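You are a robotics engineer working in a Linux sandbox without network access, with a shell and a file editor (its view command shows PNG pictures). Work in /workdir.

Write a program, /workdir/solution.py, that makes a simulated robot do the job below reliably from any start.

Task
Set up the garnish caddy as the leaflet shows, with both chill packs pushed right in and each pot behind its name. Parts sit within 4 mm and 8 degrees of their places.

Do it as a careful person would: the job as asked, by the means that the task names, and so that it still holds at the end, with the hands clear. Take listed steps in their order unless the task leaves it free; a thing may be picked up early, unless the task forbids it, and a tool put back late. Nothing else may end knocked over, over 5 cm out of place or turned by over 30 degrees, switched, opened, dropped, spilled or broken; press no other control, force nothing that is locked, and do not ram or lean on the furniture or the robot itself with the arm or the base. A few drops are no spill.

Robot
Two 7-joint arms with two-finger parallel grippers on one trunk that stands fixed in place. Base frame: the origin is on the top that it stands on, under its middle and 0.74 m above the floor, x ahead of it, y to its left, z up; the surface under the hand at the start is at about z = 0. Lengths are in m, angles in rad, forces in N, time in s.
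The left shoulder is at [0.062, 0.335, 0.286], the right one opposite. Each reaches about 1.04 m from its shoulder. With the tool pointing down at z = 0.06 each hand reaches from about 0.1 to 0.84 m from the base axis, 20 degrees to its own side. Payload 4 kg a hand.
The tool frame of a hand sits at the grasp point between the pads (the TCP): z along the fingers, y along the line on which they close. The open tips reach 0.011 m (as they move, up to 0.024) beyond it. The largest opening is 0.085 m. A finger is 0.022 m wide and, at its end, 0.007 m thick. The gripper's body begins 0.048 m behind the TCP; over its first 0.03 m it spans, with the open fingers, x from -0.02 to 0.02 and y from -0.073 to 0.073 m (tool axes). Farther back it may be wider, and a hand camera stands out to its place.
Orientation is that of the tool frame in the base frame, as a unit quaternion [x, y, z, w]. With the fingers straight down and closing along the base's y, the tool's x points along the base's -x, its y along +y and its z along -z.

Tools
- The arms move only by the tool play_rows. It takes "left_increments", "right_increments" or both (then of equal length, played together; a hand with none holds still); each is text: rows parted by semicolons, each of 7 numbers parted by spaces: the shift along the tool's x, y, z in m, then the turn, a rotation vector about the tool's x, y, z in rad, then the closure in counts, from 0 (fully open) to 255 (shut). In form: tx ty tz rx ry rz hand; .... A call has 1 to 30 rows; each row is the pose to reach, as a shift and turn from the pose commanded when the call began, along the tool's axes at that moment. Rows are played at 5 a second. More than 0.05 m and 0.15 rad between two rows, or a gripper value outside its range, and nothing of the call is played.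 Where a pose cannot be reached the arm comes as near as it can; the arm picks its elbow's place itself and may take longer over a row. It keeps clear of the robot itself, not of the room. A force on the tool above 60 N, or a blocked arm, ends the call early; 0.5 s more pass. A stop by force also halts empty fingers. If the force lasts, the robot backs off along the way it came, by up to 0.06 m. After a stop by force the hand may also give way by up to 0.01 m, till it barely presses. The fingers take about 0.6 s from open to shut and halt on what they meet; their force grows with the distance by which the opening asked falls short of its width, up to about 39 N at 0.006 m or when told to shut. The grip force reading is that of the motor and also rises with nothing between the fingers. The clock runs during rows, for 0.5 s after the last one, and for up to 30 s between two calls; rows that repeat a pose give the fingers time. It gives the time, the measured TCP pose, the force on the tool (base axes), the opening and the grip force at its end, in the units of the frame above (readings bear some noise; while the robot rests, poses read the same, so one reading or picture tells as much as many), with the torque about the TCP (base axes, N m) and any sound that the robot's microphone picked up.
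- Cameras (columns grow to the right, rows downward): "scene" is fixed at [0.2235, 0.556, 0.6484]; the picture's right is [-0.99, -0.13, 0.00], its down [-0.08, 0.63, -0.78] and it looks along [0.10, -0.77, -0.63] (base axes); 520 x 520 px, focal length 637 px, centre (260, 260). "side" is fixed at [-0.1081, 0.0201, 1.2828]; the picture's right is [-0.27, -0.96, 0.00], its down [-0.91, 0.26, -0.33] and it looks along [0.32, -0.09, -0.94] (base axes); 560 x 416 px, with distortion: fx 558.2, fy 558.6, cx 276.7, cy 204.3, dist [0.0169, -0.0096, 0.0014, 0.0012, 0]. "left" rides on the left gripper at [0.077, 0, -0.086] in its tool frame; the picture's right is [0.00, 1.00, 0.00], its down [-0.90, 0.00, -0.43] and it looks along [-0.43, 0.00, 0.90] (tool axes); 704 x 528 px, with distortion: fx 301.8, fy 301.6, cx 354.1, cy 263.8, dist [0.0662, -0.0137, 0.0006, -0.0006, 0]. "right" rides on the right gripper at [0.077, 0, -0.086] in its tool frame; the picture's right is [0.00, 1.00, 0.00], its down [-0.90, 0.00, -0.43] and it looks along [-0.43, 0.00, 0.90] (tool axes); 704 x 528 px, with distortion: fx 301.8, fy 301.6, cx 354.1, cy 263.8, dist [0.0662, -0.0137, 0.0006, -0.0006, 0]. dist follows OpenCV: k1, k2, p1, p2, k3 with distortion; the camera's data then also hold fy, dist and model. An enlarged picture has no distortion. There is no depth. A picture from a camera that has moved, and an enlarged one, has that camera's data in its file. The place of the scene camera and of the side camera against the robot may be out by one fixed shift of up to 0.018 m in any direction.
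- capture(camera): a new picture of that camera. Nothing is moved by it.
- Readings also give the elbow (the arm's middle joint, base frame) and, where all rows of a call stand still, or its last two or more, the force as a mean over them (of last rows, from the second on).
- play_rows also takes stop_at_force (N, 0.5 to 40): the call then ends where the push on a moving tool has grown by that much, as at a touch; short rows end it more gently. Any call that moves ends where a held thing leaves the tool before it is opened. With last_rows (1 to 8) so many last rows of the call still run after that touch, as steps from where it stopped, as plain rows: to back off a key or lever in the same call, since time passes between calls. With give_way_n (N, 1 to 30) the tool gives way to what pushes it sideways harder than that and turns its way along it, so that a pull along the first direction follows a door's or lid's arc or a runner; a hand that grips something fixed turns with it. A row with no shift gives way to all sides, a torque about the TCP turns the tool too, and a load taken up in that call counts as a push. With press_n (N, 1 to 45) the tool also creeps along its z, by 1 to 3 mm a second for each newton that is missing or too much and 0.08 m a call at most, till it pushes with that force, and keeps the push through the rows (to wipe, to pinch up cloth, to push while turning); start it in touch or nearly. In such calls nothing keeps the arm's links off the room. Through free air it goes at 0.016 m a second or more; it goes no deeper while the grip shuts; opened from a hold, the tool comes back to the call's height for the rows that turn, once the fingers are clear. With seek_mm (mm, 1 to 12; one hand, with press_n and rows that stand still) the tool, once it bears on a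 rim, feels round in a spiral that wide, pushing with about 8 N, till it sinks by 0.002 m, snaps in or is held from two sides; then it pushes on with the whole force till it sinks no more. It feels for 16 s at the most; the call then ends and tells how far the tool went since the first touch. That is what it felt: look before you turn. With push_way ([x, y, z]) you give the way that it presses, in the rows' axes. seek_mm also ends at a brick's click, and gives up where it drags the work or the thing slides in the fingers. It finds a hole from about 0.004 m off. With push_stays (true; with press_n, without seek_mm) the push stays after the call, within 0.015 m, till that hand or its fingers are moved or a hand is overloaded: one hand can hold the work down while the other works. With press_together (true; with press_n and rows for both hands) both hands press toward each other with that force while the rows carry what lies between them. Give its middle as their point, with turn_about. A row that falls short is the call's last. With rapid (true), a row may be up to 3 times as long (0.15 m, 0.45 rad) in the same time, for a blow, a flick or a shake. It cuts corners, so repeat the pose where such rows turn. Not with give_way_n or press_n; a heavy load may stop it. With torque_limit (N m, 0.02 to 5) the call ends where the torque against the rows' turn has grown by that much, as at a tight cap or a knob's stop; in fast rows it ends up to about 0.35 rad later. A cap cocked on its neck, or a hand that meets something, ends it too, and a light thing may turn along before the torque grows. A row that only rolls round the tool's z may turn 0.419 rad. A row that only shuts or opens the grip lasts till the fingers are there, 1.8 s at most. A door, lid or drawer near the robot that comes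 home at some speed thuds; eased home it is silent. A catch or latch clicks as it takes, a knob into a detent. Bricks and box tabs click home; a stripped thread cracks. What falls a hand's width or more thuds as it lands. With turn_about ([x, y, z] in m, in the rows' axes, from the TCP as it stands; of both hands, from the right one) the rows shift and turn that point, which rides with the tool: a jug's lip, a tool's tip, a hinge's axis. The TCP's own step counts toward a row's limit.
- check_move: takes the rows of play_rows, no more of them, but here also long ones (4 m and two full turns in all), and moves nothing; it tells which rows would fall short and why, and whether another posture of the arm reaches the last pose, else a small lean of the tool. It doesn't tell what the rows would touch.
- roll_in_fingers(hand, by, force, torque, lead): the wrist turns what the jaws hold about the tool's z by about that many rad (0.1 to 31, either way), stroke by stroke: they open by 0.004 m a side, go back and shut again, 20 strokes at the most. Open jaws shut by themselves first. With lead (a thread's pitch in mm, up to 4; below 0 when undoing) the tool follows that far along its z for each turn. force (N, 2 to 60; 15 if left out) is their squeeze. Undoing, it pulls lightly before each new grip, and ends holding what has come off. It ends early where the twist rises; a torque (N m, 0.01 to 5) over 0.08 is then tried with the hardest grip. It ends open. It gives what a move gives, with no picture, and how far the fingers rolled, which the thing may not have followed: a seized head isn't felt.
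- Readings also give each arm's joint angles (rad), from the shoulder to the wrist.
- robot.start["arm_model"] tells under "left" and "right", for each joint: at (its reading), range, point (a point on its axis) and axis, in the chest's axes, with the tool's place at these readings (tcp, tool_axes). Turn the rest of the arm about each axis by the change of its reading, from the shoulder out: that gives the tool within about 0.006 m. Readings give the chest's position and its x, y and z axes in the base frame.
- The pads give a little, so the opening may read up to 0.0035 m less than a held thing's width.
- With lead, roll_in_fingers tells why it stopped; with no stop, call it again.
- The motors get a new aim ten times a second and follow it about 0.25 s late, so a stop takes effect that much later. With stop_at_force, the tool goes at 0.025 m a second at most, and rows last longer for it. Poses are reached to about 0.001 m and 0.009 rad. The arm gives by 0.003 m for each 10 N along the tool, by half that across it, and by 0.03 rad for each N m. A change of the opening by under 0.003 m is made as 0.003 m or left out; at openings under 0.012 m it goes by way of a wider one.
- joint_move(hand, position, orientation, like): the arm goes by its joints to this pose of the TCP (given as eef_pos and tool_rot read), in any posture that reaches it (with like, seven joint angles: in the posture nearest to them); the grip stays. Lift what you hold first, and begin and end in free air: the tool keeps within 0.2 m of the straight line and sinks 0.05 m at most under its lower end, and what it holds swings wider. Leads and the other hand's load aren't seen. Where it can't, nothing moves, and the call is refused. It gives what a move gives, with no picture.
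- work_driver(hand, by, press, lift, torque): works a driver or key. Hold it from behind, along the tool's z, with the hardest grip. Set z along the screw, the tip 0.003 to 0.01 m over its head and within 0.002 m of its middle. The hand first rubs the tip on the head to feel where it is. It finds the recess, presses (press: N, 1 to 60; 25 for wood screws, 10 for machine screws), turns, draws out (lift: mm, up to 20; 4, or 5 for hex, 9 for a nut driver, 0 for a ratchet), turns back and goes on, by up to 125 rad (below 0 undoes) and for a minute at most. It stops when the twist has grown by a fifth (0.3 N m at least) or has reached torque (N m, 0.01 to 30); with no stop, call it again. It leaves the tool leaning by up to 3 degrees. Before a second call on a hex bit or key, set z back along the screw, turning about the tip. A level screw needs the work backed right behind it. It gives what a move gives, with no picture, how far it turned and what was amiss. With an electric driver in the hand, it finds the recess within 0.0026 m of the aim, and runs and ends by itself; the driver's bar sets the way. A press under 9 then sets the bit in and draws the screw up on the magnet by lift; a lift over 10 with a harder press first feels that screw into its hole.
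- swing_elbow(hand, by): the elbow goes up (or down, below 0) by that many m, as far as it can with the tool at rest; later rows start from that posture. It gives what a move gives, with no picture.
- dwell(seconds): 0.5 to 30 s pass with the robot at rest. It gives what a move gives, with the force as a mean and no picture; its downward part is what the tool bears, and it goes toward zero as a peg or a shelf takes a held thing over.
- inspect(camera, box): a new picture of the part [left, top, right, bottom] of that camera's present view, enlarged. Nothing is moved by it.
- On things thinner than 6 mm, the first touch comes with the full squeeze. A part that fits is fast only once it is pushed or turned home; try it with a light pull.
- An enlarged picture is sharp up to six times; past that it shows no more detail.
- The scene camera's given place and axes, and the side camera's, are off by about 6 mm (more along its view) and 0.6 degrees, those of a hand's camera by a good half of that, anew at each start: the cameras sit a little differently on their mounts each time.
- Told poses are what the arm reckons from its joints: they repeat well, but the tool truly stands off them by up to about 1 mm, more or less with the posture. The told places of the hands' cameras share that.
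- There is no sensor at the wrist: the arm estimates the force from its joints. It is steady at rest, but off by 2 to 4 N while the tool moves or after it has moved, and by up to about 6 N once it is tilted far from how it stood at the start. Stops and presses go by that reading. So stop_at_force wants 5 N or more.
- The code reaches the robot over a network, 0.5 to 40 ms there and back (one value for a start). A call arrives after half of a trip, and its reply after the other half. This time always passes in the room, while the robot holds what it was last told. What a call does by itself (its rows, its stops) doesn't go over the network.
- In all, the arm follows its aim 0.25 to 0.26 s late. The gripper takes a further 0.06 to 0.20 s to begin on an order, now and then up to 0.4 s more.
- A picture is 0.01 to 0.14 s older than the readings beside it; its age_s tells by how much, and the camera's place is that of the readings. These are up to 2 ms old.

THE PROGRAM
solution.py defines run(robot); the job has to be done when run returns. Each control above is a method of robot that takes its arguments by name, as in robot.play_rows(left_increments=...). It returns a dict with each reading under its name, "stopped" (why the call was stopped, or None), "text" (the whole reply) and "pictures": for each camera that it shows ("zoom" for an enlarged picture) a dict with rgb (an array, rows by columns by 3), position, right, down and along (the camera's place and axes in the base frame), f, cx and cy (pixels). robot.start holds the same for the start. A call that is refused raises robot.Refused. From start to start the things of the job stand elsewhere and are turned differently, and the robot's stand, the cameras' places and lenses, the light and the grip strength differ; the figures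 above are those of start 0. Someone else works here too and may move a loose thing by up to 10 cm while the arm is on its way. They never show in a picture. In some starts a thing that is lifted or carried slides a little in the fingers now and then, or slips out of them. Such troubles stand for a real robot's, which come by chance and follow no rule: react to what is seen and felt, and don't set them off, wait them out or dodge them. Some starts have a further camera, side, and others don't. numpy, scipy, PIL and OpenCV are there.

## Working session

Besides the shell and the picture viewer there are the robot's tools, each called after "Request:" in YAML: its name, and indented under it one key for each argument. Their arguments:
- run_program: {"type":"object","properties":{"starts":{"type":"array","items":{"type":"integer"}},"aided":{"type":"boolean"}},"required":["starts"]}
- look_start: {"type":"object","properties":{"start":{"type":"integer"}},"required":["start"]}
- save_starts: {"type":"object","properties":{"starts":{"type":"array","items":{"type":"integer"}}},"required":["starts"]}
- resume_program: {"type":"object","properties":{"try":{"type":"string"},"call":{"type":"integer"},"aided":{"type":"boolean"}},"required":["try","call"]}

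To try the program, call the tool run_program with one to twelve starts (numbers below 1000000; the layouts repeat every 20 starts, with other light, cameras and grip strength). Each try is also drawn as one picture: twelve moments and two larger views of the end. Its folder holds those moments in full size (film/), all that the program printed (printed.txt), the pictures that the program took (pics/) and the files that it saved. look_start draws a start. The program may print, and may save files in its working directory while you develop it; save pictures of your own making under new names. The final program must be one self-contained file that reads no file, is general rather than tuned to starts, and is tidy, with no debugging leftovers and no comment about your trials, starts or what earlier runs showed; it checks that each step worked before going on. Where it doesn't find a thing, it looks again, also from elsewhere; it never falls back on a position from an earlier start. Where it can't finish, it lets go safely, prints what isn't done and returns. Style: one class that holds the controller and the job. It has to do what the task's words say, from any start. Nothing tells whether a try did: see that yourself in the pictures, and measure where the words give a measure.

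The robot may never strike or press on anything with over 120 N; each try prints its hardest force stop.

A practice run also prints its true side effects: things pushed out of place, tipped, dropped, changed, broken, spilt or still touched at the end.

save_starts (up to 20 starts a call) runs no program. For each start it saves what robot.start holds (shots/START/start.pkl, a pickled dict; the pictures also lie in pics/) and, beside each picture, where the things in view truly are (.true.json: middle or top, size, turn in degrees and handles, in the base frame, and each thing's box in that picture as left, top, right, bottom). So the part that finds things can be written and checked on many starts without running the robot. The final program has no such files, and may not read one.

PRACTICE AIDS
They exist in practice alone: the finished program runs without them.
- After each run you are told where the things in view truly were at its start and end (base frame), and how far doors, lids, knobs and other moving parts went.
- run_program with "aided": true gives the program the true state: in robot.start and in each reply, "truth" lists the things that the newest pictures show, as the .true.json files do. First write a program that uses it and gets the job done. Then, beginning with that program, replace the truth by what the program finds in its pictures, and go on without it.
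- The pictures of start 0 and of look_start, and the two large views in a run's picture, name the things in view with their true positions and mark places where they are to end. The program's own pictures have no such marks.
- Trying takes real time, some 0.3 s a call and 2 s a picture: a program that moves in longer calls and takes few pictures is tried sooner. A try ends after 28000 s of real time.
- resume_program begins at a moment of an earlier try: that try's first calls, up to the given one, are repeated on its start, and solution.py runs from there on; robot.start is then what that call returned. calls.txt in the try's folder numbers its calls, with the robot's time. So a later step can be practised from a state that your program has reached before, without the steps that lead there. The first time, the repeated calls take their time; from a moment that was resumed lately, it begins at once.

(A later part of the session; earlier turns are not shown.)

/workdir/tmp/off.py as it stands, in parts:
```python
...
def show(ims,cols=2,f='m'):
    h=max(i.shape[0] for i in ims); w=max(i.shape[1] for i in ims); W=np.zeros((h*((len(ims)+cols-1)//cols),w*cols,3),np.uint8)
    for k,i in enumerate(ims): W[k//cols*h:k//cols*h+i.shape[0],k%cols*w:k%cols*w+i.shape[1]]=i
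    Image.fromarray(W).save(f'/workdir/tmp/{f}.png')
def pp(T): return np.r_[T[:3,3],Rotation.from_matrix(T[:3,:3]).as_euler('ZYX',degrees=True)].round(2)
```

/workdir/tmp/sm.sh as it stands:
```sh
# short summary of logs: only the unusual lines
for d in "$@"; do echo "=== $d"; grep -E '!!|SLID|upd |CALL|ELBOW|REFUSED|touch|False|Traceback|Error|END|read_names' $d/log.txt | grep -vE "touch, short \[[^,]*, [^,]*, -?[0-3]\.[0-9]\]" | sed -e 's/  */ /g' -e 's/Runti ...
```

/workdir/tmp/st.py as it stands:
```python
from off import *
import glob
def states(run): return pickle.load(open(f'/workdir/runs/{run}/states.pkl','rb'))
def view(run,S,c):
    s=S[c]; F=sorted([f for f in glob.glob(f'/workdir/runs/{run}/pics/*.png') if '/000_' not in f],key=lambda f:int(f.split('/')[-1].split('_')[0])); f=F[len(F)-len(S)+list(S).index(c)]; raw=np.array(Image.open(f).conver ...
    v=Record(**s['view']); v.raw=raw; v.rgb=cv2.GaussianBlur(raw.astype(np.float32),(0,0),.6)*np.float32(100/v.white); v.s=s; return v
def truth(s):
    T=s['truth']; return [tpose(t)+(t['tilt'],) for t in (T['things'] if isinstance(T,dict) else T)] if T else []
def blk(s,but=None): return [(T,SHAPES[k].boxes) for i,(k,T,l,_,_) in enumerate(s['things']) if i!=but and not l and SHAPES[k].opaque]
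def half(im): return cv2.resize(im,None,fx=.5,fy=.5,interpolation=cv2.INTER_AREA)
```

Request:
run_program:
  starts: [1,2,3,5,6,7,8,9,10,11,12,13]
  aided: true

```text
start 1: the program ran to its end; ended at 1294 s after 895 calls; force stops 0; side effects: none; picture: runs/013_start1/film.png
truly, at the start (base frame, m): chill pack middle [0.275, -0.282, 0.02], turned -94.0 degrees; chill pack middle [0.393, -0.284, 0.02], turned -86.0 degrees; divider middle [0.415, 0.175, 0.039], turned 0.0 degrees; divider middle [0.45, 0.175, 0.039], turned 0.0 degrees; divider middle [0.485, 0.175, 0.039], turned 0.0 degrees; cherry pot middle [0.335, 0.195, 0.037], turned -80.0 degrees; olive pot middle [0.24, 0.11, 0.037], turned -105.0 degrees; lemon pot middle [0.259, 0.196, 0.037], turned -108.0 degrees; onion pot middle [0.33, 0.117, 0.037], turned -98.0 degrees; clear hood middle [0.467, -0.035, 0.042], turned -88.0 degrees; pick cup middle [0.262, -0.126, 0.046], turned 156.0 degrees; divider block middle [0.45, 0.175, 0.022], turned -90.0 degrees; caddy leaflet middle [0.625, -0.055, 0.133], turned -90.0 degrees; garnish caddy middle [0.36, -0.068, 0.04], turned -90.0 degrees; grey prep board middle [0.355, -0.055, 0.006], turned -90.0 degrees
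truly, at the end (base frame, m): chill pack middle [0.341, 0.003, 0.026], turned -87.0 degrees; chill pack middle [0.346, -0.105, 0.026], turned -87.0 degrees; divider middle [0.356, -0.108, 0.073], turned -89.0 degrees; divider middle [0.413, 0.175, 0.039], turned -2.0 degrees; divider middle [0.482, 0.173, 0.039], turned -2.0 degrees; cherry pot middle [0.335, 0.194, 0.037], turned -80.0 degrees; olive pot middle [0.24, 0.109, 0.037], turned -105.0 degrees; lemon pot middle [0.259, 0.195, 0.037], turned -108.0 degrees; onion pot middle [0.33, 0.116, 0.037], turned -98.0 degrees; clear hood middle [0.467, -0.036, 0.042], turned -88.0 degrees; pick cup middle [0.265, -0.187, 0.046], turned 156.0 degrees; divider block middle [0.447, 0.174, 0.022], turned -91.0 degrees; caddy leaflet middle [0.625, -0.055, 0.133], turned -90.0 degrees
Not done: divider, divider, divider, cherry pot, olive pot, lemon pot, onion pot, pick cup, hood (the divider does not go in).

start 2: the program ran to its end; ended at 856 s after 524 calls; force stops 0; side effects: none; picture: runs/013_start2/film.png
truly, at the start (base frame, m): chill pack middle [0.225, -0.282, 0.02], turned -94.0 degrees; chill pack middle [0.344, -0.33, 0.02], turned 5.0 degrees; divider middle [0.365, 0.175, 0.039], turned 0.0 degrees; divider middle [0.4, 0.175, 0.039], turned 0.0 degrees; divider middle [0.435, 0.175, 0.039], turned 0.0 degrees; cherry pot middle [0.285, 0.195, 0.037], turned -80.0 degrees; olive pot middle [0.172, 0.093, 0.037], turned -176.0 degrees; lemon pot middle [0.195, 0.176, 0.037], turned 141.0 degrees; onion pot middle [0.28, 0.117, 0.037], turned -98.0 degrees; clear hood middle [0.417, -0.035, 0.042], turned -88.0 degrees; pick cup middle [0.201, -0.129, 0.046], turned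 -152.0 degrees; caddy leaflet middle [0.575, -0.055, 0.133], turned -90.0 degrees; divider block middle [0.4, 0.175, 0.022], turned -90.0 degrees; garnish caddy middle [0.31, -0.068, 0.04], turned -90.0 degrees; grey prep board middle [0.305, -0.055, 0.006], turned -90.0 degrees
truly, at the end (base frame, m): chill pack middle [0.296, -0.099, 0.026], turned -90.0 degrees; chill pack middle [0.296, 0.009, 0.026], turned -90.0 degrees; divider middle [0.31, -0.099, 0.062], turned -90.0 degrees; divider middle [0.31, -0.044, 0.062], turned -90.0 degrees; divider middle [0.311, 0.009, 0.062], turned -90.0 degrees; cherry pot middle [0.31, 0.035, 0.065], turned -180.0 degrees; olive pot middle [0.31, -0.017, 0.065], turned 90.0 degrees; lemon pot middle [0.31, -0.072, 0.065], turned 90.0 degrees; onion pot middle [0.31, -0.125, 0.065], turned 90.0 degrees; clear hood middle [0.311, -0.045, 0.092], turned -90.0 degrees; pick cup middle [0.31, -0.185, 0.052], turned -132.0 degrees; divider block middle [0.4, 0.175, 0.022], turned -90.0 degrees; caddy leaflet middle [0.575, -0.055, 0.133], turned -90.0 degrees
The garnish caddy is set up.

start 3: the program ran to its end; ended at 592 s after 390 calls; force stops 0; side effects: none; picture: runs/013_start3/film.png
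truly, at the start (base frame, m): chill pack middle [0.268, -0.286, 0.02], turned -22.0 degrees; chill pack middle [0.393, -0.284, 0.02], turned -86.0 degrees; divider middle [0.415, 0.175, 0.039], turned 0.0 degrees; divider middle [0.45, 0.175, 0.039], turned 0.0 degrees; divider middle [0.485, 0.175, 0.039], turned 0.0 degrees; cherry pot middle [0.325, 0.213, 0.037], turned -156.0 degrees; olive pot middle [0.24, 0.11, 0.037], turned -105.0 degrees; lemon pot middle [0.243, 0.195, 0.037], turned -85.0 degrees; onion pot middle [0.33, 0.117, 0.037], turned -98.0 degrees; clear hood middle [0.467, -0.035, 0.042], turned -88.0 degrees; pick cup middle [0.484, -0.304, 0.046], turned -44.0 degrees; divider block middle [0.45, 0.175, 0.022], turned -90.0 degrees; garnish caddy middle [0.36, -0.068, 0.04], turned -90.0 degrees; caddy leaflet middle [0.625, -0.055, 0.133], turned -90.0 degrees; grey prep board middle [0.355, -0.055, 0.006], turned -90.0 degrees
truly, at the end (base frame, m): chill pack middle [0.346, 0.009, 0.026], turned -90.0 degrees; chill pack middle [0.346, -0.099, 0.026], turned -90.0 degrees; divider middle [0.36, -0.098, 0.062], turned -90.0 degrees; divider middle [0.36, -0.045, 0.062], turned -90.0 degrees; divider middle [0.36, 0.009, 0.062], turned -90.0 degrees; cherry pot middle [0.36, 0.034, 0.065], turned -180.0 degrees; olive pot middle [0.36, -0.019, 0.065], turned -90.0 degrees; lemon pot middle [0.36, -0.072, 0.065], turned 180.0 degrees; onion pot middle [0.36, -0.125, 0.065], turned -90.0 degrees; clear hood middle [0.36, -0.045, 0.092], turned -90.0 degrees; pick cup middle [0.361, -0.185, 0.052], turned -13.0 degrees; divider block middle [0.449, 0.175, 0.022], turned -90.0 degrees; caddy leaflet middle [0.625, -0.055, 0.133],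 turned -90.0 degrees
The garnish caddy is set up.

start 5: the program ran to its end; ended at 635 s after 397 calls; force stops 0; side effects: none; picture: runs/013_start5/film.png
truly, at the start (base frame, m): chill pack middle [0.275, -0.282, 0.02], turned -94.0 degrees; chill pack middle [0.418, -0.314, 0.02], turned 151.0 degrees; divider middle [0.415, 0.175, 0.039], turned 0.0 degrees; divider middle [0.45, 0.175, 0.039], turned 0.0 degrees; divider middle [0.485, 0.175, 0.039], turned 0.0 degrees; cherry pot middle [0.335, 0.195, 0.037], turned -80.0 degrees; olive pot middle [0.24, 0.11, 0.037], turned -105.0 degrees; lemon pot middle [0.243, 0.195, 0.037], turned -85.0 degrees; onion pot middle [0.33, 0.117, 0.037], turned -98.0 degrees; clear hood middle [0.467, -0.035, 0.042], turned -88.0 degrees; pick cup middle [0.286, -0.078, 0.046], turned -8.0 degrees; garnish caddy middle [0.36, -0.068, 0.04], turned -90.0 degrees; caddy leaflet middle [0.625, -0.055, 0.133], turned -90.0 degrees; grey prep board middle [0.355, -0.055, 0.006], turned -90.0 degrees; divider block middle [0.45, 0.175, 0.022], turned -90.0 degrees
truly, at the end (base frame, m): chill pack middle [0.346, -0.1, 0.026], turned -90.0 degrees; chill pack middle [0.346, 0.009, 0.026], turned -90.0 degrees; divider middle [0.361, -0.098, 0.062], turned -90.0 degrees; divider middle [0.36, -0.045, 0.062], turned -90.0 degrees; divider middle [0.36, 0.008, 0.062], turned -90.0 degrees; cherry pot middle [0.36, 0.035, 0.065], turned -180.0 degrees; olive pot middle [0.36, -0.019, 0.065], turned 180.0 degrees; lemon pot middle [0.359, -0.072, 0.065], turned 180.0 degrees; onion pot middle [0.36, -0.125, 0.065], turned -90.0 degrees; clear hood middle [0.361, -0.046, 0.092], turned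 -90.0 degrees; pick cup middle [0.361, -0.185, 0.052], turned 0.0 degrees; divider block middle [0.45, 0.175, 0.022], turned -90.0 degrees; caddy leaflet middle [0.625, -0.055, 0.133], turned -90.0 degrees
The garnish caddy is set up.

start 6: the program ran to its end; ended at 577 s after 344 calls; force stops 0; side effects: none; picture: runs/013_start6/film.png
truly, at the start (base frame, m): chill pack middle [0.275, -0.282, 0.02], turned -94.0 degrees; chill pack middle [0.393, -0.284, 0.02], turned -86.0 degrees; divider middle [0.415, 0.175, 0.039], turned 0.0 degrees; divider middle [0.45, 0.175, 0.039], turned 0.0 degrees; divider middle [0.485, 0.175, 0.039], turned 0.0 degrees; cherry pot middle [0.335, 0.195, 0.037], turned -80.0 degrees; olive pot middle [0.24, 0.11, 0.037], turned -105.0 degrees; lemon pot middle [0.243, 0.195, 0.037], turned -85.0 degrees; onion pot middle [0.33, 0.117, 0.037], turned -98.0 degrees; clear hood middle [0.467, -0.035, 0.042], turned -88.0 degrees; pick cup middle [0.298, -0.103, 0.046], turned 0.0 degrees; garnish caddy middle [0.36, -0.068, 0.04], turned -90.0 degrees; caddy leaflet middle [0.625, -0.055, 0.133], turned -90.0 degrees; grey prep board middle [0.355, -0.055, 0.006], turned -90.0 degrees; divider block middle [0.45, 0.175, 0.022], turned -90.0 degrees
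truly, at the end (base frame, m): chill pack middle [0.275, -0.282, 0.02], turned -94.0 degrees; chill pack middle [0.427, -0.243, 0.02], turned -90.0 degrees; divider middle [0.415, 0.175, 0.039], turned 0.0 degrees; divider middle [0.45, 0.175, 0.039], turned 0.0 degrees; divider middle [0.485, 0.175, 0.039], turned 0.0 degrees; cherry pot middle [0.335, 0.195, 0.037], turned -80.0 degrees; olive pot middle [0.24, 0.11, 0.037], turned -105.0 degrees; lemon pot middle [0.243, 0.195, 0.037], turned -85.0 degrees; onion pot middle [0.33, 0.117, 0.037], turned -98.0 degrees; clear hood middle [0.467, -0.035, 0.042], turned -88.0 degrees; pick cup middle [0.291, -0.184, 0.046], turned -1.0 degrees; divider block middle [0.45, 0.175, 0.022], turned -90.0 degrees; caddy leaflet middle [0.625, -0.055, 0.133], turned -90.0 degrees
Not done: chill pack, chill pack, divider, divider, divider, cherry pot, olive pot, lemon pot, onion pot, pick cup, hood (the caddy is not where it was).

start 7: the program ran to its end; ended at 714 s after 448 calls; force stops 0; side effects: none; picture: runs/013_start7/film.png
truly, at the start (base frame, m): chill pack middle [0.275, -0.282, 0.02], turned -94.0 degrees; chill pack middle [0.393, -0.284, 0.02], turned -86.0 degrees; divider middle [0.415, 0.175, 0.039], turned 0.0 degrees; divider middle [0.45, 0.175, 0.039], turned 0.0 degrees; divider middle [0.485, 0.175, 0.039], turned 0.0 degrees; cherry pot middle [0.335, 0.195, 0.037], turned -80.0 degrees; olive pot middle [0.227, 0.125, 0.037], turned 108.0 degrees; lemon pot middle [0.243, 0.195, 0.037], turned -85.0 degrees; onion pot middle [0.33, 0.117, 0.037], turned -98.0 degrees; clear hood middle [0.467, -0.035, 0.042], turned -88.0 degrees; pick cup middle [0.488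, -0.202, 0.046], turned -179.0 degrees; divider block middle [0.45, 0.175, 0.022], turned -90.0 degrees; garnish caddy middle [0.36, -0.068, 0.04], turned -90.0 degrees; caddy leaflet middle [0.625, -0.055, 0.133], turned -90.0 degrees; grey prep board middle [0.355, -0.055, 0.006], turned -90.0 degrees
truly, at the end (base frame, m): chill pack middle [0.248, -0.118, 0.02], turned -90.0 degrees; chill pack middle [0.346, -0.099, 0.026], turned -90.0 degrees; divider middle [0.415, 0.175, 0.039], turned 0.0 degrees; divider middle [0.45, 0.175, 0.039], turned 0.0 degrees; divider middle [0.485, 0.175, 0.039], turned 0.0 degrees; cherry pot middle [0.335, 0.195, 0.037], turned -80.0 degrees; olive pot middle [0.227, 0.125, 0.037], turned 108.0 degrees; lemon pot middle [0.243, 0.195, 0.037], turned -85.0 degrees; onion pot middle [0.33, 0.117, 0.037], turned -98.0 degrees; clear hood middle [0.467, -0.035, 0.042], turned -88.0 degrees; pick cup middle [0.488, -0.202, 0.046], turned -179.0 degrees; divider block middle [0.45, 0.175, 0.022], turned -90.0 degrees; caddy leaflet middle [0.625, -0.055, 0.133], turned -90.0 degrees
Not done: chill pack, divider, divider, divider, cherry pot, olive pot, lemon pot, onion pot, pick cup, hood (the caddy is not where it was).

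start 8: the program ran to its end; ended at 811 s after 428 calls; force stops 0; side effects: none; picture: runs/013_start8/film.png
truly, at the start (base frame, m): chill pack middle [0.275, -0.282, 0.02], turned -94.0 degrees; chill pack middle [0.393, -0.284, 0.02], turned -86.0 degrees; divider middle [0.415, 0.175, 0.039], turned 0.0 degrees; divider middle [0.45, 0.175, 0.039], turned 0.0 degrees; divider middle [0.485, 0.175, 0.039], turned 0.0 degrees; cherry pot middle [0.335, 0.195, 0.037], turned -80.0 degrees; olive pot middle [0.24, 0.11, 0.037], turned -105.0 degrees; lemon pot middle [0.256, 0.191, 0.037], turned -118.0 degrees; onion pot middle [0.33, 0.117, 0.037], turned -98.0 degrees; clear hood middle [0.468, -0.021, 0.042], turned -84.0 degrees; pick cup middle [0.225, -0.084, 0.046], turned 124.0 degrees; garnish caddy middle [0.36, -0.068, 0.04], turned -90.0 degrees; caddy leaflet middle [0.625, -0.055, 0.133], turned -90.0 degrees; grey prep board middle [0.355, -0.055, 0.006], turned -90.0 degrees; divider block middle [0.45, 0.175, 0.022], turned -90.0 degrees
truly, at the end (base frame, m): chill pack middle [0.346, 0.009, 0.026], turned -90.0 degrees; chill pack middle [0.346, -0.1, 0.026], turned -90.0 degrees; divider middle [0.36, -0.098, 0.062], turned -90.0 degrees; divider middle [0.36, -0.045, 0.062], turned -90.0 degrees; divider middle [0.36, 0.008, 0.062], turned -90.0 degrees; cherry pot middle [0.361, 0.034, 0.065], turned 0.0 degrees; olive pot middle [0.361, -0.02, 0.065], turned -90.0 degrees; lemon pot middle [0.36, -0.072, 0.065], turned -90.0 degrees; onion pot middle [0.361, -0.125, 0.065], turned -90.0 degrees; clear hood middle [0.468, -0.021, 0.042], turned -84.0 degrees; pick cup middle [0.341, -0.257, 0.027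], turned 132.0 degrees; divider block middle [0.45, 0.175, 0.022], turned -91.0 degrees; caddy leaflet middle [0.625, -0.055, 0.133], turned -90.0 degrees
Not done: pick cup, hood (the pick cup is not to be seen).

start 9: the program ran to its end; ended at 145 s after 79 calls; force stops 0; side effects: none; picture: runs/013_start9/film.png
truly, at the start (base frame, m): chill pack middle [0.275, -0.282, 0.02], turned -94.0 degrees; chill pack middle [0.393, -0.284, 0.02], turned -86.0 degrees; divider middle [0.415, 0.175, 0.039], turned 0.0 degrees; divider middle [0.45, 0.175, 0.039], turned 0.0 degrees; divider middle [0.485, 0.175, 0.039], turned 0.0 degrees; cherry pot middle [0.335, 0.195, 0.037], turned -80.0 degrees; olive pot middle [0.24, 0.11, 0.037], turned -105.0 degrees; lemon pot middle [0.259, 0.21, 0.037], turned -68.0 degrees; onion pot middle [0.33, 0.117, 0.037], turned -98.0 degrees; clear hood middle [0.467, -0.035, 0.042], turned -88.0 degrees; pick cup middle [0.274, -0.095, 0.046], turned 84.0 degrees; divider block middle [0.45, 0.175, 0.022], turned -90.0 degrees; garnish caddy middle [0.36, -0.068, 0.04], turned -90.0 degrees; caddy leaflet middle [0.625, -0.055, 0.133], turned -90.0 degrees; grey prep board middle [0.355, -0.055, 0.006], turned -90.0 degrees
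truly, at the end (base frame, m): chill pack middle [0.275, -0.282, 0.02], turned -94.0 degrees; chill pack middle [0.355, -0.257, 0.029], turned -100.0 degrees; divider middle [0.415, 0.175, 0.039], turned 0.0 degrees; divider middle [0.45, 0.175, 0.039], turned 0.0 degrees; divider middle [0.485, 0.175, 0.039], turned 0.0 degrees; cherry pot middle [0.335, 0.195, 0.037], turned -80.0 degrees; olive pot middle [0.24, 0.11, 0.037], turned -105.0 degrees; lemon pot middle [0.259, 0.21, 0.037], turned -68.0 degrees; onion pot middle [0.33, 0.117, 0.037], turned -98.0 degrees; clear hood middle [0.467, -0.035, 0.042], turned -88.0 degrees; pick cup middle [0.219, -0.175, 0.046], turned 74.0 degrees; divider block middle [0.45, 0.175, 0.022], turned -90.0 degrees; caddy leaflet middle [0.625, -0.055, 0.133], turned -90.0 degrees
Not done: chill pack, chill pack, divider, divider, divider, cherry pot, olive pot, lemon pot, onion pot, pick cup, hood (there is no room to take the chill pack).

start 10: the program ran to its end; ended at 591 s after 378 calls; force stops 0; side effects: none; picture: runs/013_start10/film.png
truly, at the start (base frame, m): chill pack middle [0.275, -0.282, 0.02], turned -94.0 degrees; chill pack middle [0.393, -0.284, 0.02], turned -86.0 degrees; divider middle [0.415, 0.175, 0.039], turned 0.0 degrees; divider middle [0.45, 0.175, 0.039], turned 0.0 degrees; divider middle [0.485, 0.175, 0.039], turned 0.0 degrees; cherry pot middle [0.317, 0.19, 0.037], turned -84.0 degrees; olive pot middle [0.24, 0.11, 0.037], turned -105.0 degrees; lemon pot middle [0.243, 0.195, 0.037], turned -85.0 degrees; onion pot middle [0.33, 0.117, 0.037], turned -98.0 degrees; clear hood middle [0.471, -0.008, 0.042], turned 93.0 degrees; pick cup middle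 [0.203, -0.008, 0.046], turned -33.0 degrees; divider block middle [0.45, 0.175, 0.022], turned -90.0 degrees; caddy leaflet middle [0.625, -0.055, 0.133], turned -90.0 degrees; garnish caddy middle [0.36, -0.068, 0.04], turned -90.0 degrees; grey prep board middle [0.355, -0.055, 0.006], turned -90.0 degrees
truly, at the end (base frame, m): chill pack middle [0.346, 0.009, 0.026], turned -90.0 degrees; chill pack middle [0.346, -0.1, 0.026], turned -90.0 degrees; divider middle [0.36, -0.098, 0.062], turned -90.0 degrees; divider middle [0.361, -0.045, 0.062], turned -90.0 degrees; divider middle [0.36, 0.008, 0.062], turned -90.0 degrees; cherry pot middle [0.359, 0.035, 0.065], turned -90.0 degrees; olive pot middle [0.36, -0.019, 0.065], turned -90.0 degrees; lemon pot middle [0.361, -0.072, 0.065], turned -180.0 degrees; onion pot middle [0.36, -0.125, 0.065], turned -90.0 degrees; clear hood middle [0.361, -0.045, 0.092], turned 90.0 degrees; pick cup middle [0.361, -0.185, 0.052], turned -73.0 degrees; divider block middle [0.45, 0.175, 0.022], turned -90.0 degrees; caddy leaflet middle [0.625, -0.055, 0.133], turned -90.0 degrees
The garnish caddy is set up.

start 11: the program ran to its end; ended at 132 s after 66 calls; force stops 0; side effects: none; picture: runs/013_start11/film.png
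truly, at the start (base frame, m): chill pack middle [0.275, -0.282, 0.02], turned -94.0 degrees; chill pack middle [0.412, -0.303, 0.02], turned 97.0 degrees; divider middle [0.415, 0.175, 0.039], turned 0.0 degrees; divider middle [0.45, 0.175, 0.039], turned 0.0 degrees; divider middle [0.485, 0.175, 0.039], turned 0.0 degrees; cherry pot middle [0.335, 0.195, 0.037], turned -80.0 degrees; olive pot middle [0.229, 0.098, 0.037], turned 125.0 degrees; lemon pot middle [0.243, 0.195, 0.037], turned -85.0 degrees; onion pot middle [0.33, 0.117, 0.037], turned -98.0 degrees; clear hood middle [0.467, -0.035, 0.042], turned -88.0 degrees; pick cup middle [0.249, -0.131, 0.046], turned -177.0 degrees; garnish caddy middle [0.36, -0.068, 0.04], turned -90.0 degrees; caddy leaflet middle [0.625, -0.055, 0.133], turned -90.0 degrees; grey prep board middle [0.355, -0.055, 0.006], turned -90.0 degrees; divider block middle [0.45, 0.175, 0.022], turned -90.0 degrees
truly, at the end (base frame, m): chill pack middle [0.284, -0.244, 0.02], turned -89.0 degrees; chill pack middle [0.412, -0.303, 0.02], turned 97.0 degrees; divider middle [0.415, 0.175, 0.039], turned 0.0 degrees; divider middle [0.45, 0.175, 0.039], turned 0.0 degrees; divider middle [0.485, 0.175, 0.039], turned 0.0 degrees; cherry pot middle [0.335, 0.195, 0.037], turned -80.0 degrees; olive pot middle [0.229, 0.098, 0.037], turned 125.0 degrees; lemon pot middle [0.243, 0.195, 0.037], turned -85.0 degrees; onion pot middle [0.33, 0.117, 0.037], turned -98.0 degrees; clear hood middle [0.467, -0.035, 0.042], turned -88.0 degrees; pick cup middle [0.225, -0.192, 0.046], turned -177.0 degrees; divider block middle [0.45, 0.175, 0.022], turned -90.0 degrees; caddy leaflet middle [0.625, -0.055, 0.133], turned -90.0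 degrees
Not done: chill pack, chill pack, divider, divider, divider, cherry pot, olive pot, lemon pot, onion pot, pick cup, hood (there is no room to take the chill pack).

start 12: the program ran to its end; ended at 780 s after 407 calls; force stops 0; side effects: none; picture: runs/013_start12/film.png
truly, at the start (base frame, m): chill pack middle [0.275, -0.282, 0.02], turned -94.0 degrees; chill pack middle [0.393, -0.284, 0.02], turned -86.0 degrees; divider middle [0.415, 0.175, 0.039], turned 0.0 degrees; divider middle [0.45, 0.175, 0.039], turned 0.0 degrees; divider middle [0.485, 0.175, 0.039], turned 0.0 degrees; cherry pot middle [0.335, 0.195, 0.037], turned -80.0 degrees; olive pot middle [0.24, 0.11, 0.037], turned -105.0 degrees; lemon pot middle [0.243, 0.195, 0.037], turned -85.0 degrees; onion pot middle [0.346, 0.12, 0.037], turned -50.0 degrees; clear hood middle [0.467, -0.035, 0.042], turned -88.0 degrees; pick cup middle [0.199, -0.106, 0.046], turned -66.0 degrees; divider block middle [0.45, 0.175, 0.022], turned -90.0 degrees; garnish caddy middle [0.36, -0.068, 0.04], turned -90.0 degrees; caddy leaflet middle [0.625, -0.055, 0.133], turned -90.0 degrees; grey prep board middle [0.355, -0.055, 0.006], turned -90.0 degrees
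truly, at the end (base frame, m): chill pack middle [0.344, 0.009, 0.026], turned -90.0 degrees; chill pack middle [0.346, -0.098, 0.026], turned -90.0 degrees; divider middle [0.361, -0.098, 0.062], turned -90.0 degrees; divider middle [0.36, -0.045, 0.062], turned -90.0 degrees; divider middle [0.361, 0.008, 0.062], turned -90.0 degrees; cherry pot middle [0.361, 0.034, 0.065], turned -90.0 degrees; olive pot middle [0.361, -0.018, 0.065], turned -90.0 degrees; lemon pot middle [0.359, -0.071, 0.065], turned -179.0 degrees; onion pot middle [0.361, -0.126, 0.065], turned -90.0 degrees; clear hood middle [0.467, -0.035, 0.042], turned -88.0 degrees; pick cup middle [0.161, -0.121, 0.015], turned -90.0 degrees; divider block middle [0.45, 0.175, 0.022], turned -90.0 degrees; caddy leaflet middle [0.625, -0.055, 0.133], turned -90.0 degrees
Not done: pick cup, hood (the pick cup is not to be seen).

start 13: the program ran to its end; ended at 643 s after 384 calls; force stops 0; side effects: none; picture: runs/013_start13/film.png
truly, at the start (base frame, m): chill pack middle [0.275, -0.282, 0.02], turned -94.0 degrees; chill pack middle [0.401, -0.316, 0.02], turned -4.0 degrees; divider middle [0.415, 0.175, 0.039], turned 0.0 degrees; divider middle [0.45, 0.175, 0.039], turned 0.0 degrees; divider middle [0.485, 0.175, 0.039], turned 0.0 degrees; cherry pot middle [0.351, 0.204, 0.037], turned 15.0 degrees; olive pot middle [0.24, 0.11, 0.037], turned -105.0 degrees; lemon pot middle [0.247, 0.214, 0.037], turned 143.0 degrees; onion pot middle [0.33, 0.117, 0.037], turned -98.0 degrees; clear hood middle [0.467, -0.035, 0.042], turned -88.0 degrees; pick cup middle [0.23, -0.165, 0.046], turned -122.0 degrees; divider block middle [0.45, 0.175, 0.022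], turned -90.0 degrees; garnish caddy middle [0.36, -0.068, 0.04], turned -90.0 degrees; caddy leaflet middle [0.625, -0.055, 0.133], turned -90.0 degrees; grey prep board middle [0.355, -0.055, 0.006], turned -90.0 degrees
truly, at the end (base frame, m): chill pack middle [0.346, -0.1, 0.026], turned -90.0 degrees; chill pack middle [0.346, 0.009, 0.026], turned -90.0 degrees; divider middle [0.361, -0.098, 0.062], turned -90.0 degrees; divider middle [0.361, -0.045, 0.062], turned -90.0 degrees; divider middle [0.36, 0.009, 0.062], turned -90.0 degrees; cherry pot middle [0.36, 0.035, 0.065], turned 0.0 degrees; olive pot middle [0.36, -0.018, 0.065], turned 180.0 degrees; lemon pot middle [0.361, -0.071, 0.065], turned 90.0 degrees; onion pot middle [0.36, -0.125, 0.065], turned -91.0 degrees; clear hood middle [0.361, -0.045, 0.092], turned -90.0 degrees; pick cup middle [0.36, -0.185, 0.052], turned -106.0 degrees; divider block middle [0.45, 0.175, 0.022], turned -90.0 degrees; caddy leaflet middle [0.625, -0.055, 0.133], turned -90.0 degrees
The garnish caddy is set up.
```

```bash
cd /workdir; N=16 bash tmp/sm.sh runs/013_start{1,2,3,5,6,7,8,9,10,11,12,13}; for d in runs/013_start*; do tail -1 $d/log.txt; done | tr '\n' ' '
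```

```text
=== runs/013_start1
[56 101s] CALL stopped in row 5 (left hand): the held thing left the tool; the commanded pose is now the [] F [-0.3, -2.4, -0.5] at [0.3583, -0.2863, 0.0862]
[56 103s] !! put_down ('the chill pack slipped out of the fingers')
[61 118s] upd chill pack [ 388.87 -284.99 11.97 -87.05] was [ 392.87 -283.85 60.74 -86.36]
[77 142s] check_grip chill pack SLID [ 0.2 -0.1 -1.4 -0.2 0. -1.9] [0.72, 0.92, 0.92, 0.92, 0.92] true-est [ 0.5 -0.7 0.1] tilt 2
[168 265s] check_grip divider SLID [ 0. -3.4 6.4 -0. 0. 2.1] [0.26, 1.0, 1.0, 1.0, 0.5] true-est [-3.4 -0.3 11.4] tilt 0
[171 266s] check_grip divider SLID [ 0.1 -1.5 5.5 0. 0. 1. ] [0.78, 0.8, 0.67, 0.67, 1.0] true-est [-5.6 -0.5 16.3] tilt 2
[174 267s] check_grip divider SLID [ 0. -0.8 4.3 -0. 0. 1.1] [0.7, 0.72, 0.96, 0.88, 0.58] true-est [-6.9 0.5 21.3] tilt 3
[175 269s] feel touch, short [-0.6, 0.5, -14.6]
[178 270s] check_grip divider SLID [ 0. -0.1 1.4 0. 0. 0.7] [0.83, 0.98] true-est [-7.4 -0.4 22.1] tilt 3
[179 271s] feel touch, short [-3.8, 0.5, -11.2]
[180 272s] !! fill ('the divider does not go in')
[180 272s] !! put_away ('there is no spot for the divider')
[180 272s] !! put_away ('there is no spot for the divider')
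[180 272s] !! put_away ('there is no spot for the divider')
[181 274s] feel touch, short [-0.1, 0.1, -71.6]
[216 352s] feel touch, short [-0.2, -0.2, -31.1]
=== runs/013_start2
[44 84s] REFUSED joint_move it found no way there; nothing moved
[46 87s] ELBOW left [0.965, 1.194, -1.379, 0.946, 1.157, 1.641, -1.81] [0.29, 0.016, 0.4462]
[48 95s] ELBOW left [0.935, 1.286, -1.365, 1.038, 1.216, 1.543, -1.868] [0.3071, 0.0131, 0.4103]
[149 257s] !! fill ('the caddy is not where it was')
[186 326s] feel touch, short [-0.1, -0.2, -13.1]
[186 326s] !! pick ('the fingers met something over the chill pack')
[191 342s] upd chill pack [192.42 -46.88 12.02 -92.45] was [227.19 9.92 11.81 -90.23]
[226 396s] !! fill ('the caddy is not where it was')
[364 599s] read_names [-80.4, -26.8, 26.8, 80.4]
[523 856s] END real 1401 cpu 88
=== runs/013_start3
[166 251s] feel touch, short [0.6, -0.3, -7.1]
[201 301s] read_names [-80.4, -26.8, 26.8, 80.4]
[239 351s] CALL stopped in row 8 (left hand): the held thing left the tool; the commanded pose is now the [] F [-0.5, 0.0, 0.1] at [0.2398, 0.1103, 0.1554]
[239 353s] !! fill ('the olive pot slipped out of the fingers')
[244 362s] upd olive pot [239.82 109.4 11.98 74.6 ] was [240.08 110.01 101.75 74.85]
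[265 392s] feel touch, short [-0.3, -0.0, -6.3]
[390 592s] END real 1016 cpu 53
=== runs/013_start5
[38 78s] check_grip pick cup SLID [ -0.5 0.5 -16.9 -0. -0.6 0.1] [0.22, 0.3, 0.59, 0.58, 0.59] true-est [ 0.4 -0. 0.1] tilt 1
[239 396s] read_names [-80.4, -26.8, 26.8, 80.4]
[256 428s] check_grip cherry pot SLID [-0.1 0. -4.7 -0. 0.1 -0. ] [0.36, 1.0, 1.0, 1.0, 1.0] true-est [ 0.6 -0.3 -0.2] tilt 0
[282 464s] check_grip olive pot SLID [ 0.1 -0.1 -5. 0. -0.1 -0.2] [0.36, 0.97, 0.97, 0.97, 0.97] true-est [ 1.4 0.3 -0.5] tilt 0
[397 635s] END real 1062 cpu 64
=== runs/013_start6
[50 97s] !! pick ('the chill pack is not between the fingers')
[55 113s] upd chill pack [ 451.97 -263.46 11.96 -91.14] was [ 394.34 -284.29 11.93 -86.08]
[93 164s] !! fill ('the caddy is not where it was')
[141 242s] !! fill ('the caddy is not where it was')
[189 321s] !! fill ('the caddy is not where it was')
[234 395s] !! fill ('the caddy is not where it was')
[283 473s] !! fill ('the caddy is not where it was')
[332 551s] !! fill ('the caddy is not where it was')
[344 577s] END real 890 cpu 52
=== runs/013_start7
[61 108s] !! fill ('the caddy is not where it was')
[151 237s] !! fill ('the caddy is not where it was')
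[155 241s] check_grip chill pack SLID [-0.1 -0.4 -2.6 0.1 -0. -3.7] [0.38, 0.92, 0.92, 0.92, 0.92] true-est [ 0. -0.1 -0.3] tilt 4
[198 312s] !! fill ('the caddy is not where it was')
[243 384s] check_grip chill pack SLID [ 0. -0.1 -6.9 -0. 0.1 0.1] [0.21, 0.89, 0.89, 0.89, 0.89] true-est [ 0.6 -0.1 -0.7] tilt 0
[243 384s] !! fill ('the caddy is not where it was')
[291 459s] !! fill ('the caddy is not where it was')
[339 534s] !! fill ('the caddy is not where it was')
[388 612s] !! fill ('the caddy is not where it was')
[436 688s] !! fill ('the caddy is not where it was')
[448 714s] END real 1171 cpu 60
=== runs/013_start8
[211 315s] read_names [-80.4, -26.8, 26.8, 80.4]
[228 337s] check_grip cherry pot SLID [ 0.7 0.1 -6.4 -0.2 -1.2 0.1] [0.36, 0.99, 0.99, 0.98, 0.98] true-est [ 0.5 0.3 -0.1] tilt 1
[323 465s] CALL stopped in row 6 (left hand): the held thing left the tool; the commanded pose is now the [] F [-0.3, 0.4, 0.3] at [0.2178, -0.185, 0.1319]
[323 467s] !! fill ('the pick cup slipped out of the fingers')
[328 486s] upd pick cup [ 216.39 -183.28 12. 0.82] was [ 217.73 -184.96 79.84 -0.41]
[344 515s] check_grip pick cup SLID [ -7. -13.4 -11.2 -2.7 13.3 -23.9] [0.12, 0.24, 0.67, 0.67, 0.53] true-est [-2.3 1. 18.7] tilt 4
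[344 515s] !! fill ('the caddy is not where it was')
[350 523s] feel touch, short [-0.2, -0.4, -16.0]
[350 523s] !! put_down ('something is under the pick cup')
[355 526s] feel touch, short [0.2, 1.4, -13.8]
[355 526s] !! put_down ('something is under the pick cup')
[358 528s] check_grip pick cup SLID [-0.8 -0.9 -0.5 -0. 1.2 -2.1] [0.47, 0.68, 0.64, 0.68, 0.67] true-est [ 1.4 0.4 17.6] tilt 33
[358 528s] !! put_down ('the pick cup cannot be set down as it is held')
[359 529s] feel touch, short [-0.4, -0.8, -54.5]
[374 584s] !! fill ('the pick cup is not to be seen')
[387 637s] !! fill ('the pick cup is not to be seen')
=== runs/013_start9
[57 102s] CALL stopped in row 5 (left hand): the held thing left the tool; the commanded pose is now the [] F [1.4, -0.4, 0.2] at [0.306, -0.2019, 0.1056]
[57 103s] !! put_down ('the chill pack slipped out of the fingers')
[66 124s] upd chill pack [ 355.66 -259.03 12.03 -97.67] was [ 340.25 -200.65 79.38 -87.9 ]
[66 124s] !! pick ('there is no room to take the chill pack')
[69 129s] !! pick ('there is no room to take the chill pack')
[71 132s] !! pick ('there is no room to take the chill pack')
[73 134s] !! pick ('there is no room to take the chill pack')
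[75 137s] !! pick ('there is no room to take the chill pack')
[77 139s] !! pick ('there is no room to take the chill pack')
[79 145s] END real 254 cpu 25
=== runs/013_start10
[32 75s] !! pick ('the chill pack is not between the fingers')
[37 91s] upd chill pack [ 461.93 -232.71 11.98 -90.8 ] was [ 393.04 -283.7 11.75 -86.09]
[207 325s] read_names [-80.4, -26.8, 26.8, 80.4]
[378 591s] END real 961 cpu 53
=== runs/013_start11
[49 100s] feel touch, short [-0.1, 0.3, -13.2]
[49 100s] !! pick ('the fingers met something over the chill pack')
[54 116s] upd chill pack [ 284.11 -245.41 11.96 -88.99] was [ 274.94 -282.18 11.77 -93.94]
[54 116s] !! pick ('there is no room to take the chill pack')
[56 118s] !! pick ('there is no room to take the chill pack')
[58 120s] !! pick ('there is no room to take the chill pack')
[60 122s] !! pick ('there is no room to take the chill pack')
[62 125s] !! pick ('there is no room to take the chill pack')
[64 127s] !! pick ('there is no room to take the chill pack')
[66 132s] END real 232 cpu 18
=== runs/013_start12
[190 294s] read_names [-80.4, -26.8, 26.8, 80.4]
[218 333s] upd block [455.73 186.24 12.01 0.13] was [449.34 175.48 11.74 90.19]
[288 452s] upd block [449.31 174.79 11.75 89.94] was [455.73 186.24 12.01 0.13]
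[301 468s] check_grip onion pot SLID [-0.1 0.4 -6.2 -0.1 0.1 0.8] [0.4, 0.93, 0.93, 0.93, 0.93] true-est [ 0.8 -0.2 -0.2] tilt 1
[324 507s] CALL ['heard: thud'] F [0.1, -0.3, -2.3] at [0.1987, -0.1063, 0.157]
[325 509s] CALL stopped in row 1 (right hand): the held thing left the tool; the commanded pose is now the [] F [0.1, -0.4, -1.9] at [0.1987, -0.1062, 0.1567]
[325 509s] !! fill ('the pick cup slipped out of the fingers')
[340 556s] !! fill ('the pick cup is not to be seen')
[353 600s] !! fill ('the pick cup is not to be seen')
[366 643s] !! fill ('the pick cup is not to be seen')
[379 687s] !! fill ('the pick cup is not to be seen')
[392 730s] !! fill ('the pick cup is not to be seen')
[405 776s] !! fill ('the pick cup is not to be seen')
[407 780s] END real 1196 cpu 89
=== runs/013_start13
[217 356s] read_names [-80.4, -26.8, 26.8, 80.4]
[223 382s] feel touch, short [-1.1, -0.4, -15.9]
[223 382s] !! pick ('the fingers met something over the cherry pot')
[228 402s] upd cherry pot [329.12 185.88 11.99 15.55] was [350.42 204.76 11.97 14.6 ]
[300 510s] upd block [443.54 185.4 12. 179.27] was [451.09 175.46 12. 89.49]
[303 514s] upd block [450.78 175.27 11.94 89.75] was [443.54 185.4 12. 179.27]
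[384 643s] END real 1022 cpu 65
[895 1294s] END real 2470 cpu 121 [378 591s] END real 961 cpu 53 [66 132s] END real 232 cpu 18 [407 780s] END real 1196 cpu 89 [384 643s] END real 1022 cpu 65 [523 856s] END real 1401 cpu 88 [390 592s] END real 1016 cpu 53 [397 635s] END real 1062 cpu 64 [344 577s] END real 890 cpu 52 [448 714s] END real 1171 cpu 60 [428 811s] END real 1269 cpu 91 [79 145s] END real 254 cpu 25 
```

```bash
cd /workdir/tmp; cat > t13.py <<'E'
from st import *
ims=[]
for r,cs in (('013_start1',(164,168)),('013_start8',(337,344)),('013_start9',(66,)),('013_start12',(329,))):
    S=states(r)
    for c in cs:
        c=min(S,key=lambda k:abs(k-c)); v=view(r,S,c); ims.append(v.raw); print(r,c,v.opening,pp(v.tool))
show(ims,3)
E
python3 t13.py; grep -n -A8 "fill.*chill" ../runs/013_start12/log.txt | grep -E "touch|sits" | cut -c1-150; sed -n '/\[3[23][0-9] /p' ../runs/013_start8/log.txt | cut -c1-170
```

```text
013_start1 164 2.9 [414.9  174.9   64.8   89.51   0.4  179.76]
013_start1 168 2.9 [359.4  -99.3  126.8   -0.11   0.34 179.89]
013_start8 337 41.6 [ 217.4  -183.1    64.4    60.93    0.06  179.9 ]
013_start8 344 21.1 [ 360.1  -184.6   131.6    74.56    0.18 -179.86]
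013_start9 66 85.3 [ 351.   -183.5   211.7   179.88    0.34  179.77]
013_start12 330 85.1 [ 324.9   -52.8   302.4  -179.89    0.11  179.89]
[322 465s]  < pick left grip [ -0.    -0.08  52.06  60.    -0.01 180.  ] sup 0.74/1.00 true-est [-0.2  0.8 -0.1] tilt 0 w 30.0
[323 465s]    CALL stopped in row 6 (left hand): the held thing left the tool; the commanded pose is now the  [] F [-0.3, 0.4, 0.3] at [0.2178, -0.185, 0.1319]
[323 467s]  !!  fill RuntimeError('the pick cup slipped out of the fingers')
[323 467s] > free_hand left
[325 471s] > survey left
[328 486s]    upd pick cup [ 216.39 -183.28   12.      0.82] was [ 217.73 -184.96   79.84   -0.41]
[328 486s] > fill left pick cup
[328 486s]  > pick left pick cup
```

View /workdir/tmp/m.png

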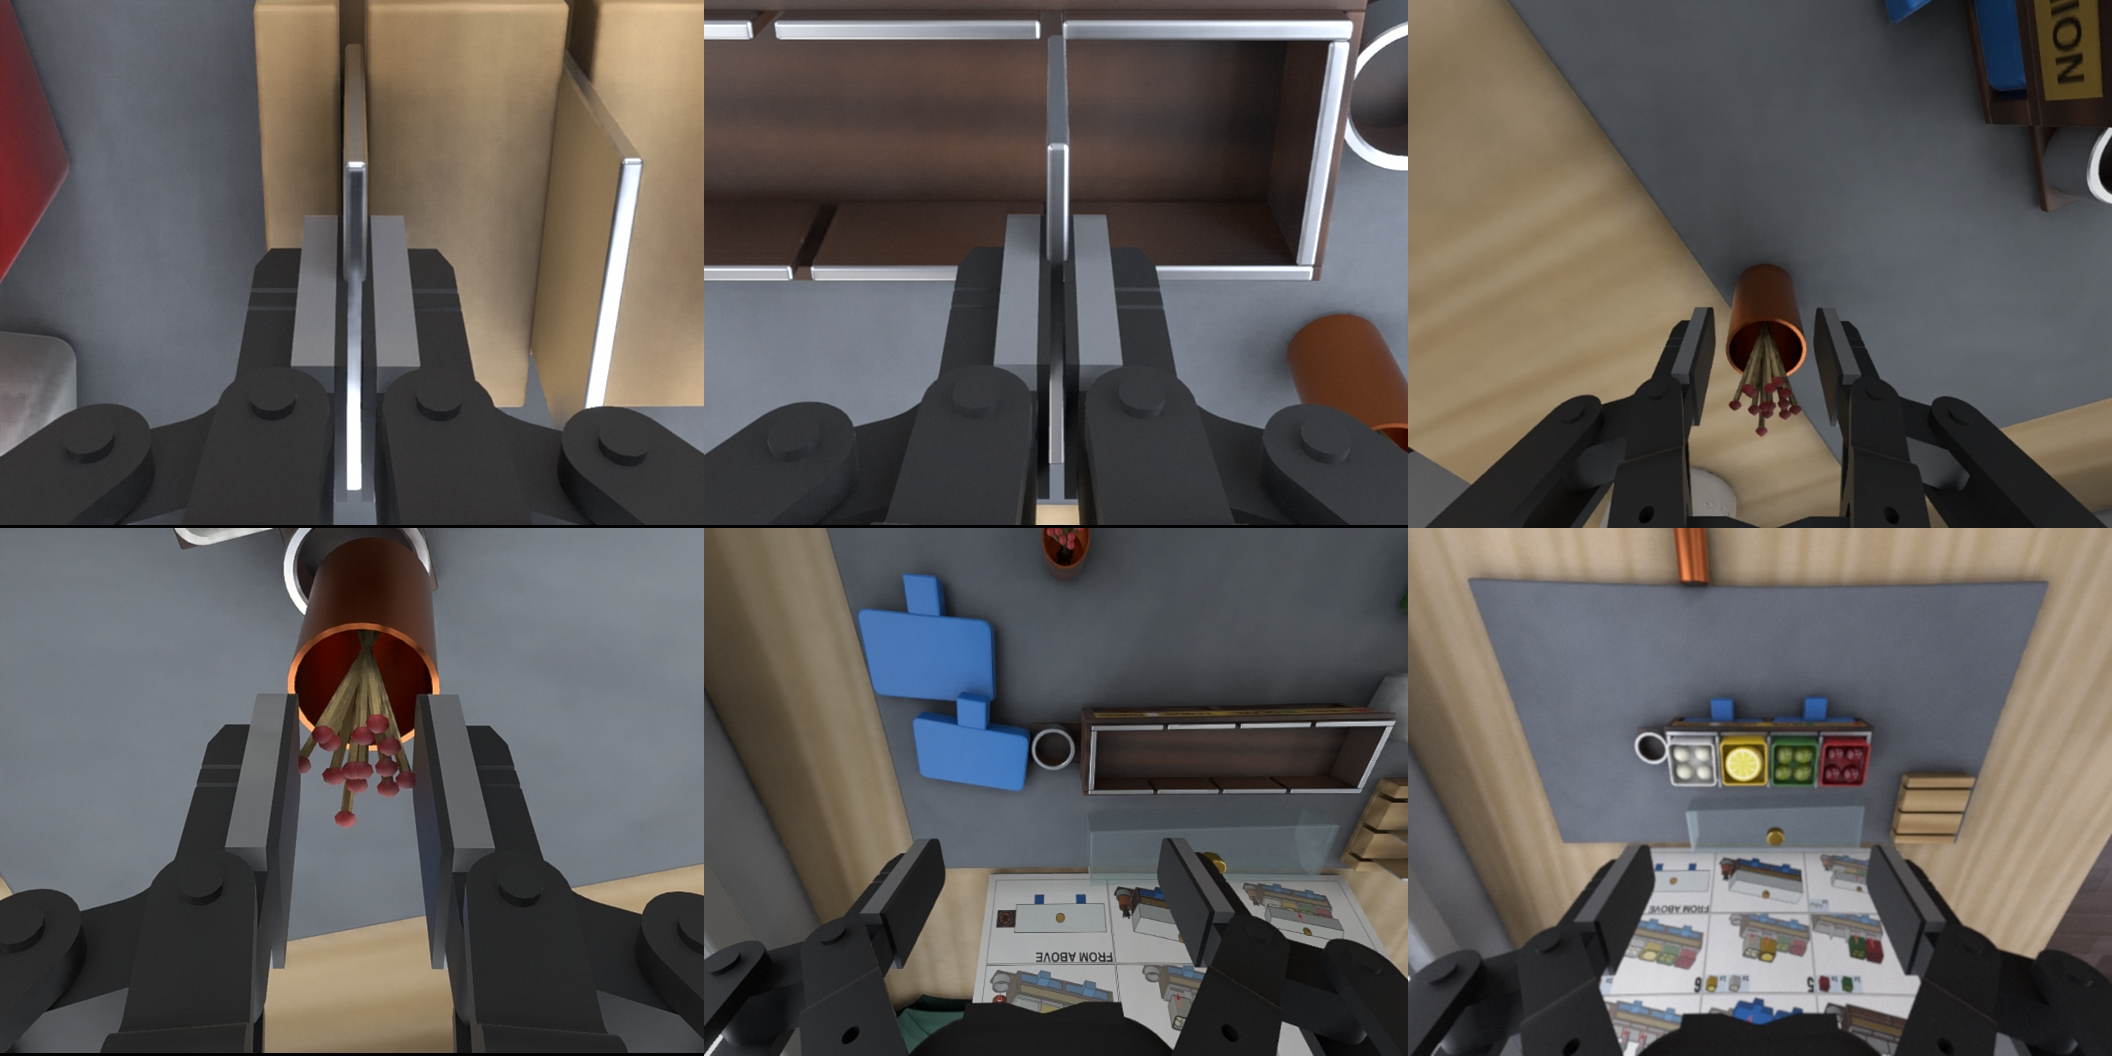

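```bash
cd /workdir/tmp; python3 - <<'E'
from st import *
S=states('013_start12'); 
for c in list(S)[-30:]:
    T=S[c]['truth']; x=[t for t in (T['things'] if isinstance(T,dict) else T) if t['name']=='pick cup']
    if x: print(c,x); break
S=states('013_start9'); T=S[66]['truth']; print([t for t in (T['things'] if isinstance(T,dict) else T) if t['name']=='chill pack'])
S=states('012_start2'); T=S[382]['truth']; print([t for t in (T['things'] if isinstance(T,dict) else T) if t['name']=='divider'])
ims=[view('012_start2',S,c).raw for c in (324,326,328,330,382,398) if c in S or print(c)]
print([c for c in S if 320<c<400])
ims=[view('012_start2',S,c).raw for c in [c for c in S if 320<c<335][:4]+[382,398]]
show(ims,3)
E
grep -A12 "^\[1[0-9][0-9] .*> pick.*chill" ../runs/013_start12/log.txt | grep -E "touch|sits|check" | cut -c1-150 | head
```

```text
343 [{'name': 'pick cup', 'centre': [0.161, -0.121, 0.015], 'size': [0.03, 0.029, 0.068], 'yaw': -90.0, 'tilt': 90, 'foot_top_z': [-0.005, 0.035]}]
[{'name': 'chill pack', 'centre': [0.275, -0.282, 0.02], 'size': [0.099, 0.086, 0.016], 'yaw': -94.0, 'tilt': 0, 'foot_top_z': [0.012, 0.028]}, {'name': 'chill pack', 'centre': [0.355, -0.257, 0.029], 'size': [0.099, 0.086, 0.016], 'yaw': -100.0, 'tilt': 12, 'foot_top_z': [0.012, 0.046]}]
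[{'name': 'divider', 'centre': [0.311, -0.099, 0.062], 'size': [0.003, 0.058, 0.044], 'yaw': -90.0, 'tilt': 0, 'foot_top_z': [0.04, 0.084]}, {'name': 'divider', 'centre': [0.467, 0.174, 0.017], 'size': [0.003, 0.058, 0.044], 'yaw': -3.0, 'tilt': 138, 'foot_top_z': [0.0, 0.034]}, {'name': 'divider', 'centre': [0.311, -0.044, 0.062], 'size': [0.003, 0.058, 0.044], 'yaw': -90.0, 'tilt': 0, 'foot_top_z': [0.04, 0.084]}]
324
326
328
330
[327, 329, 331, 334, 336, 342, 344, 345, 348, 349, 354, 355, 362, 363, 370, 371, 379, 380, 382, 385, 388, 390, 393, 395, 398]
```

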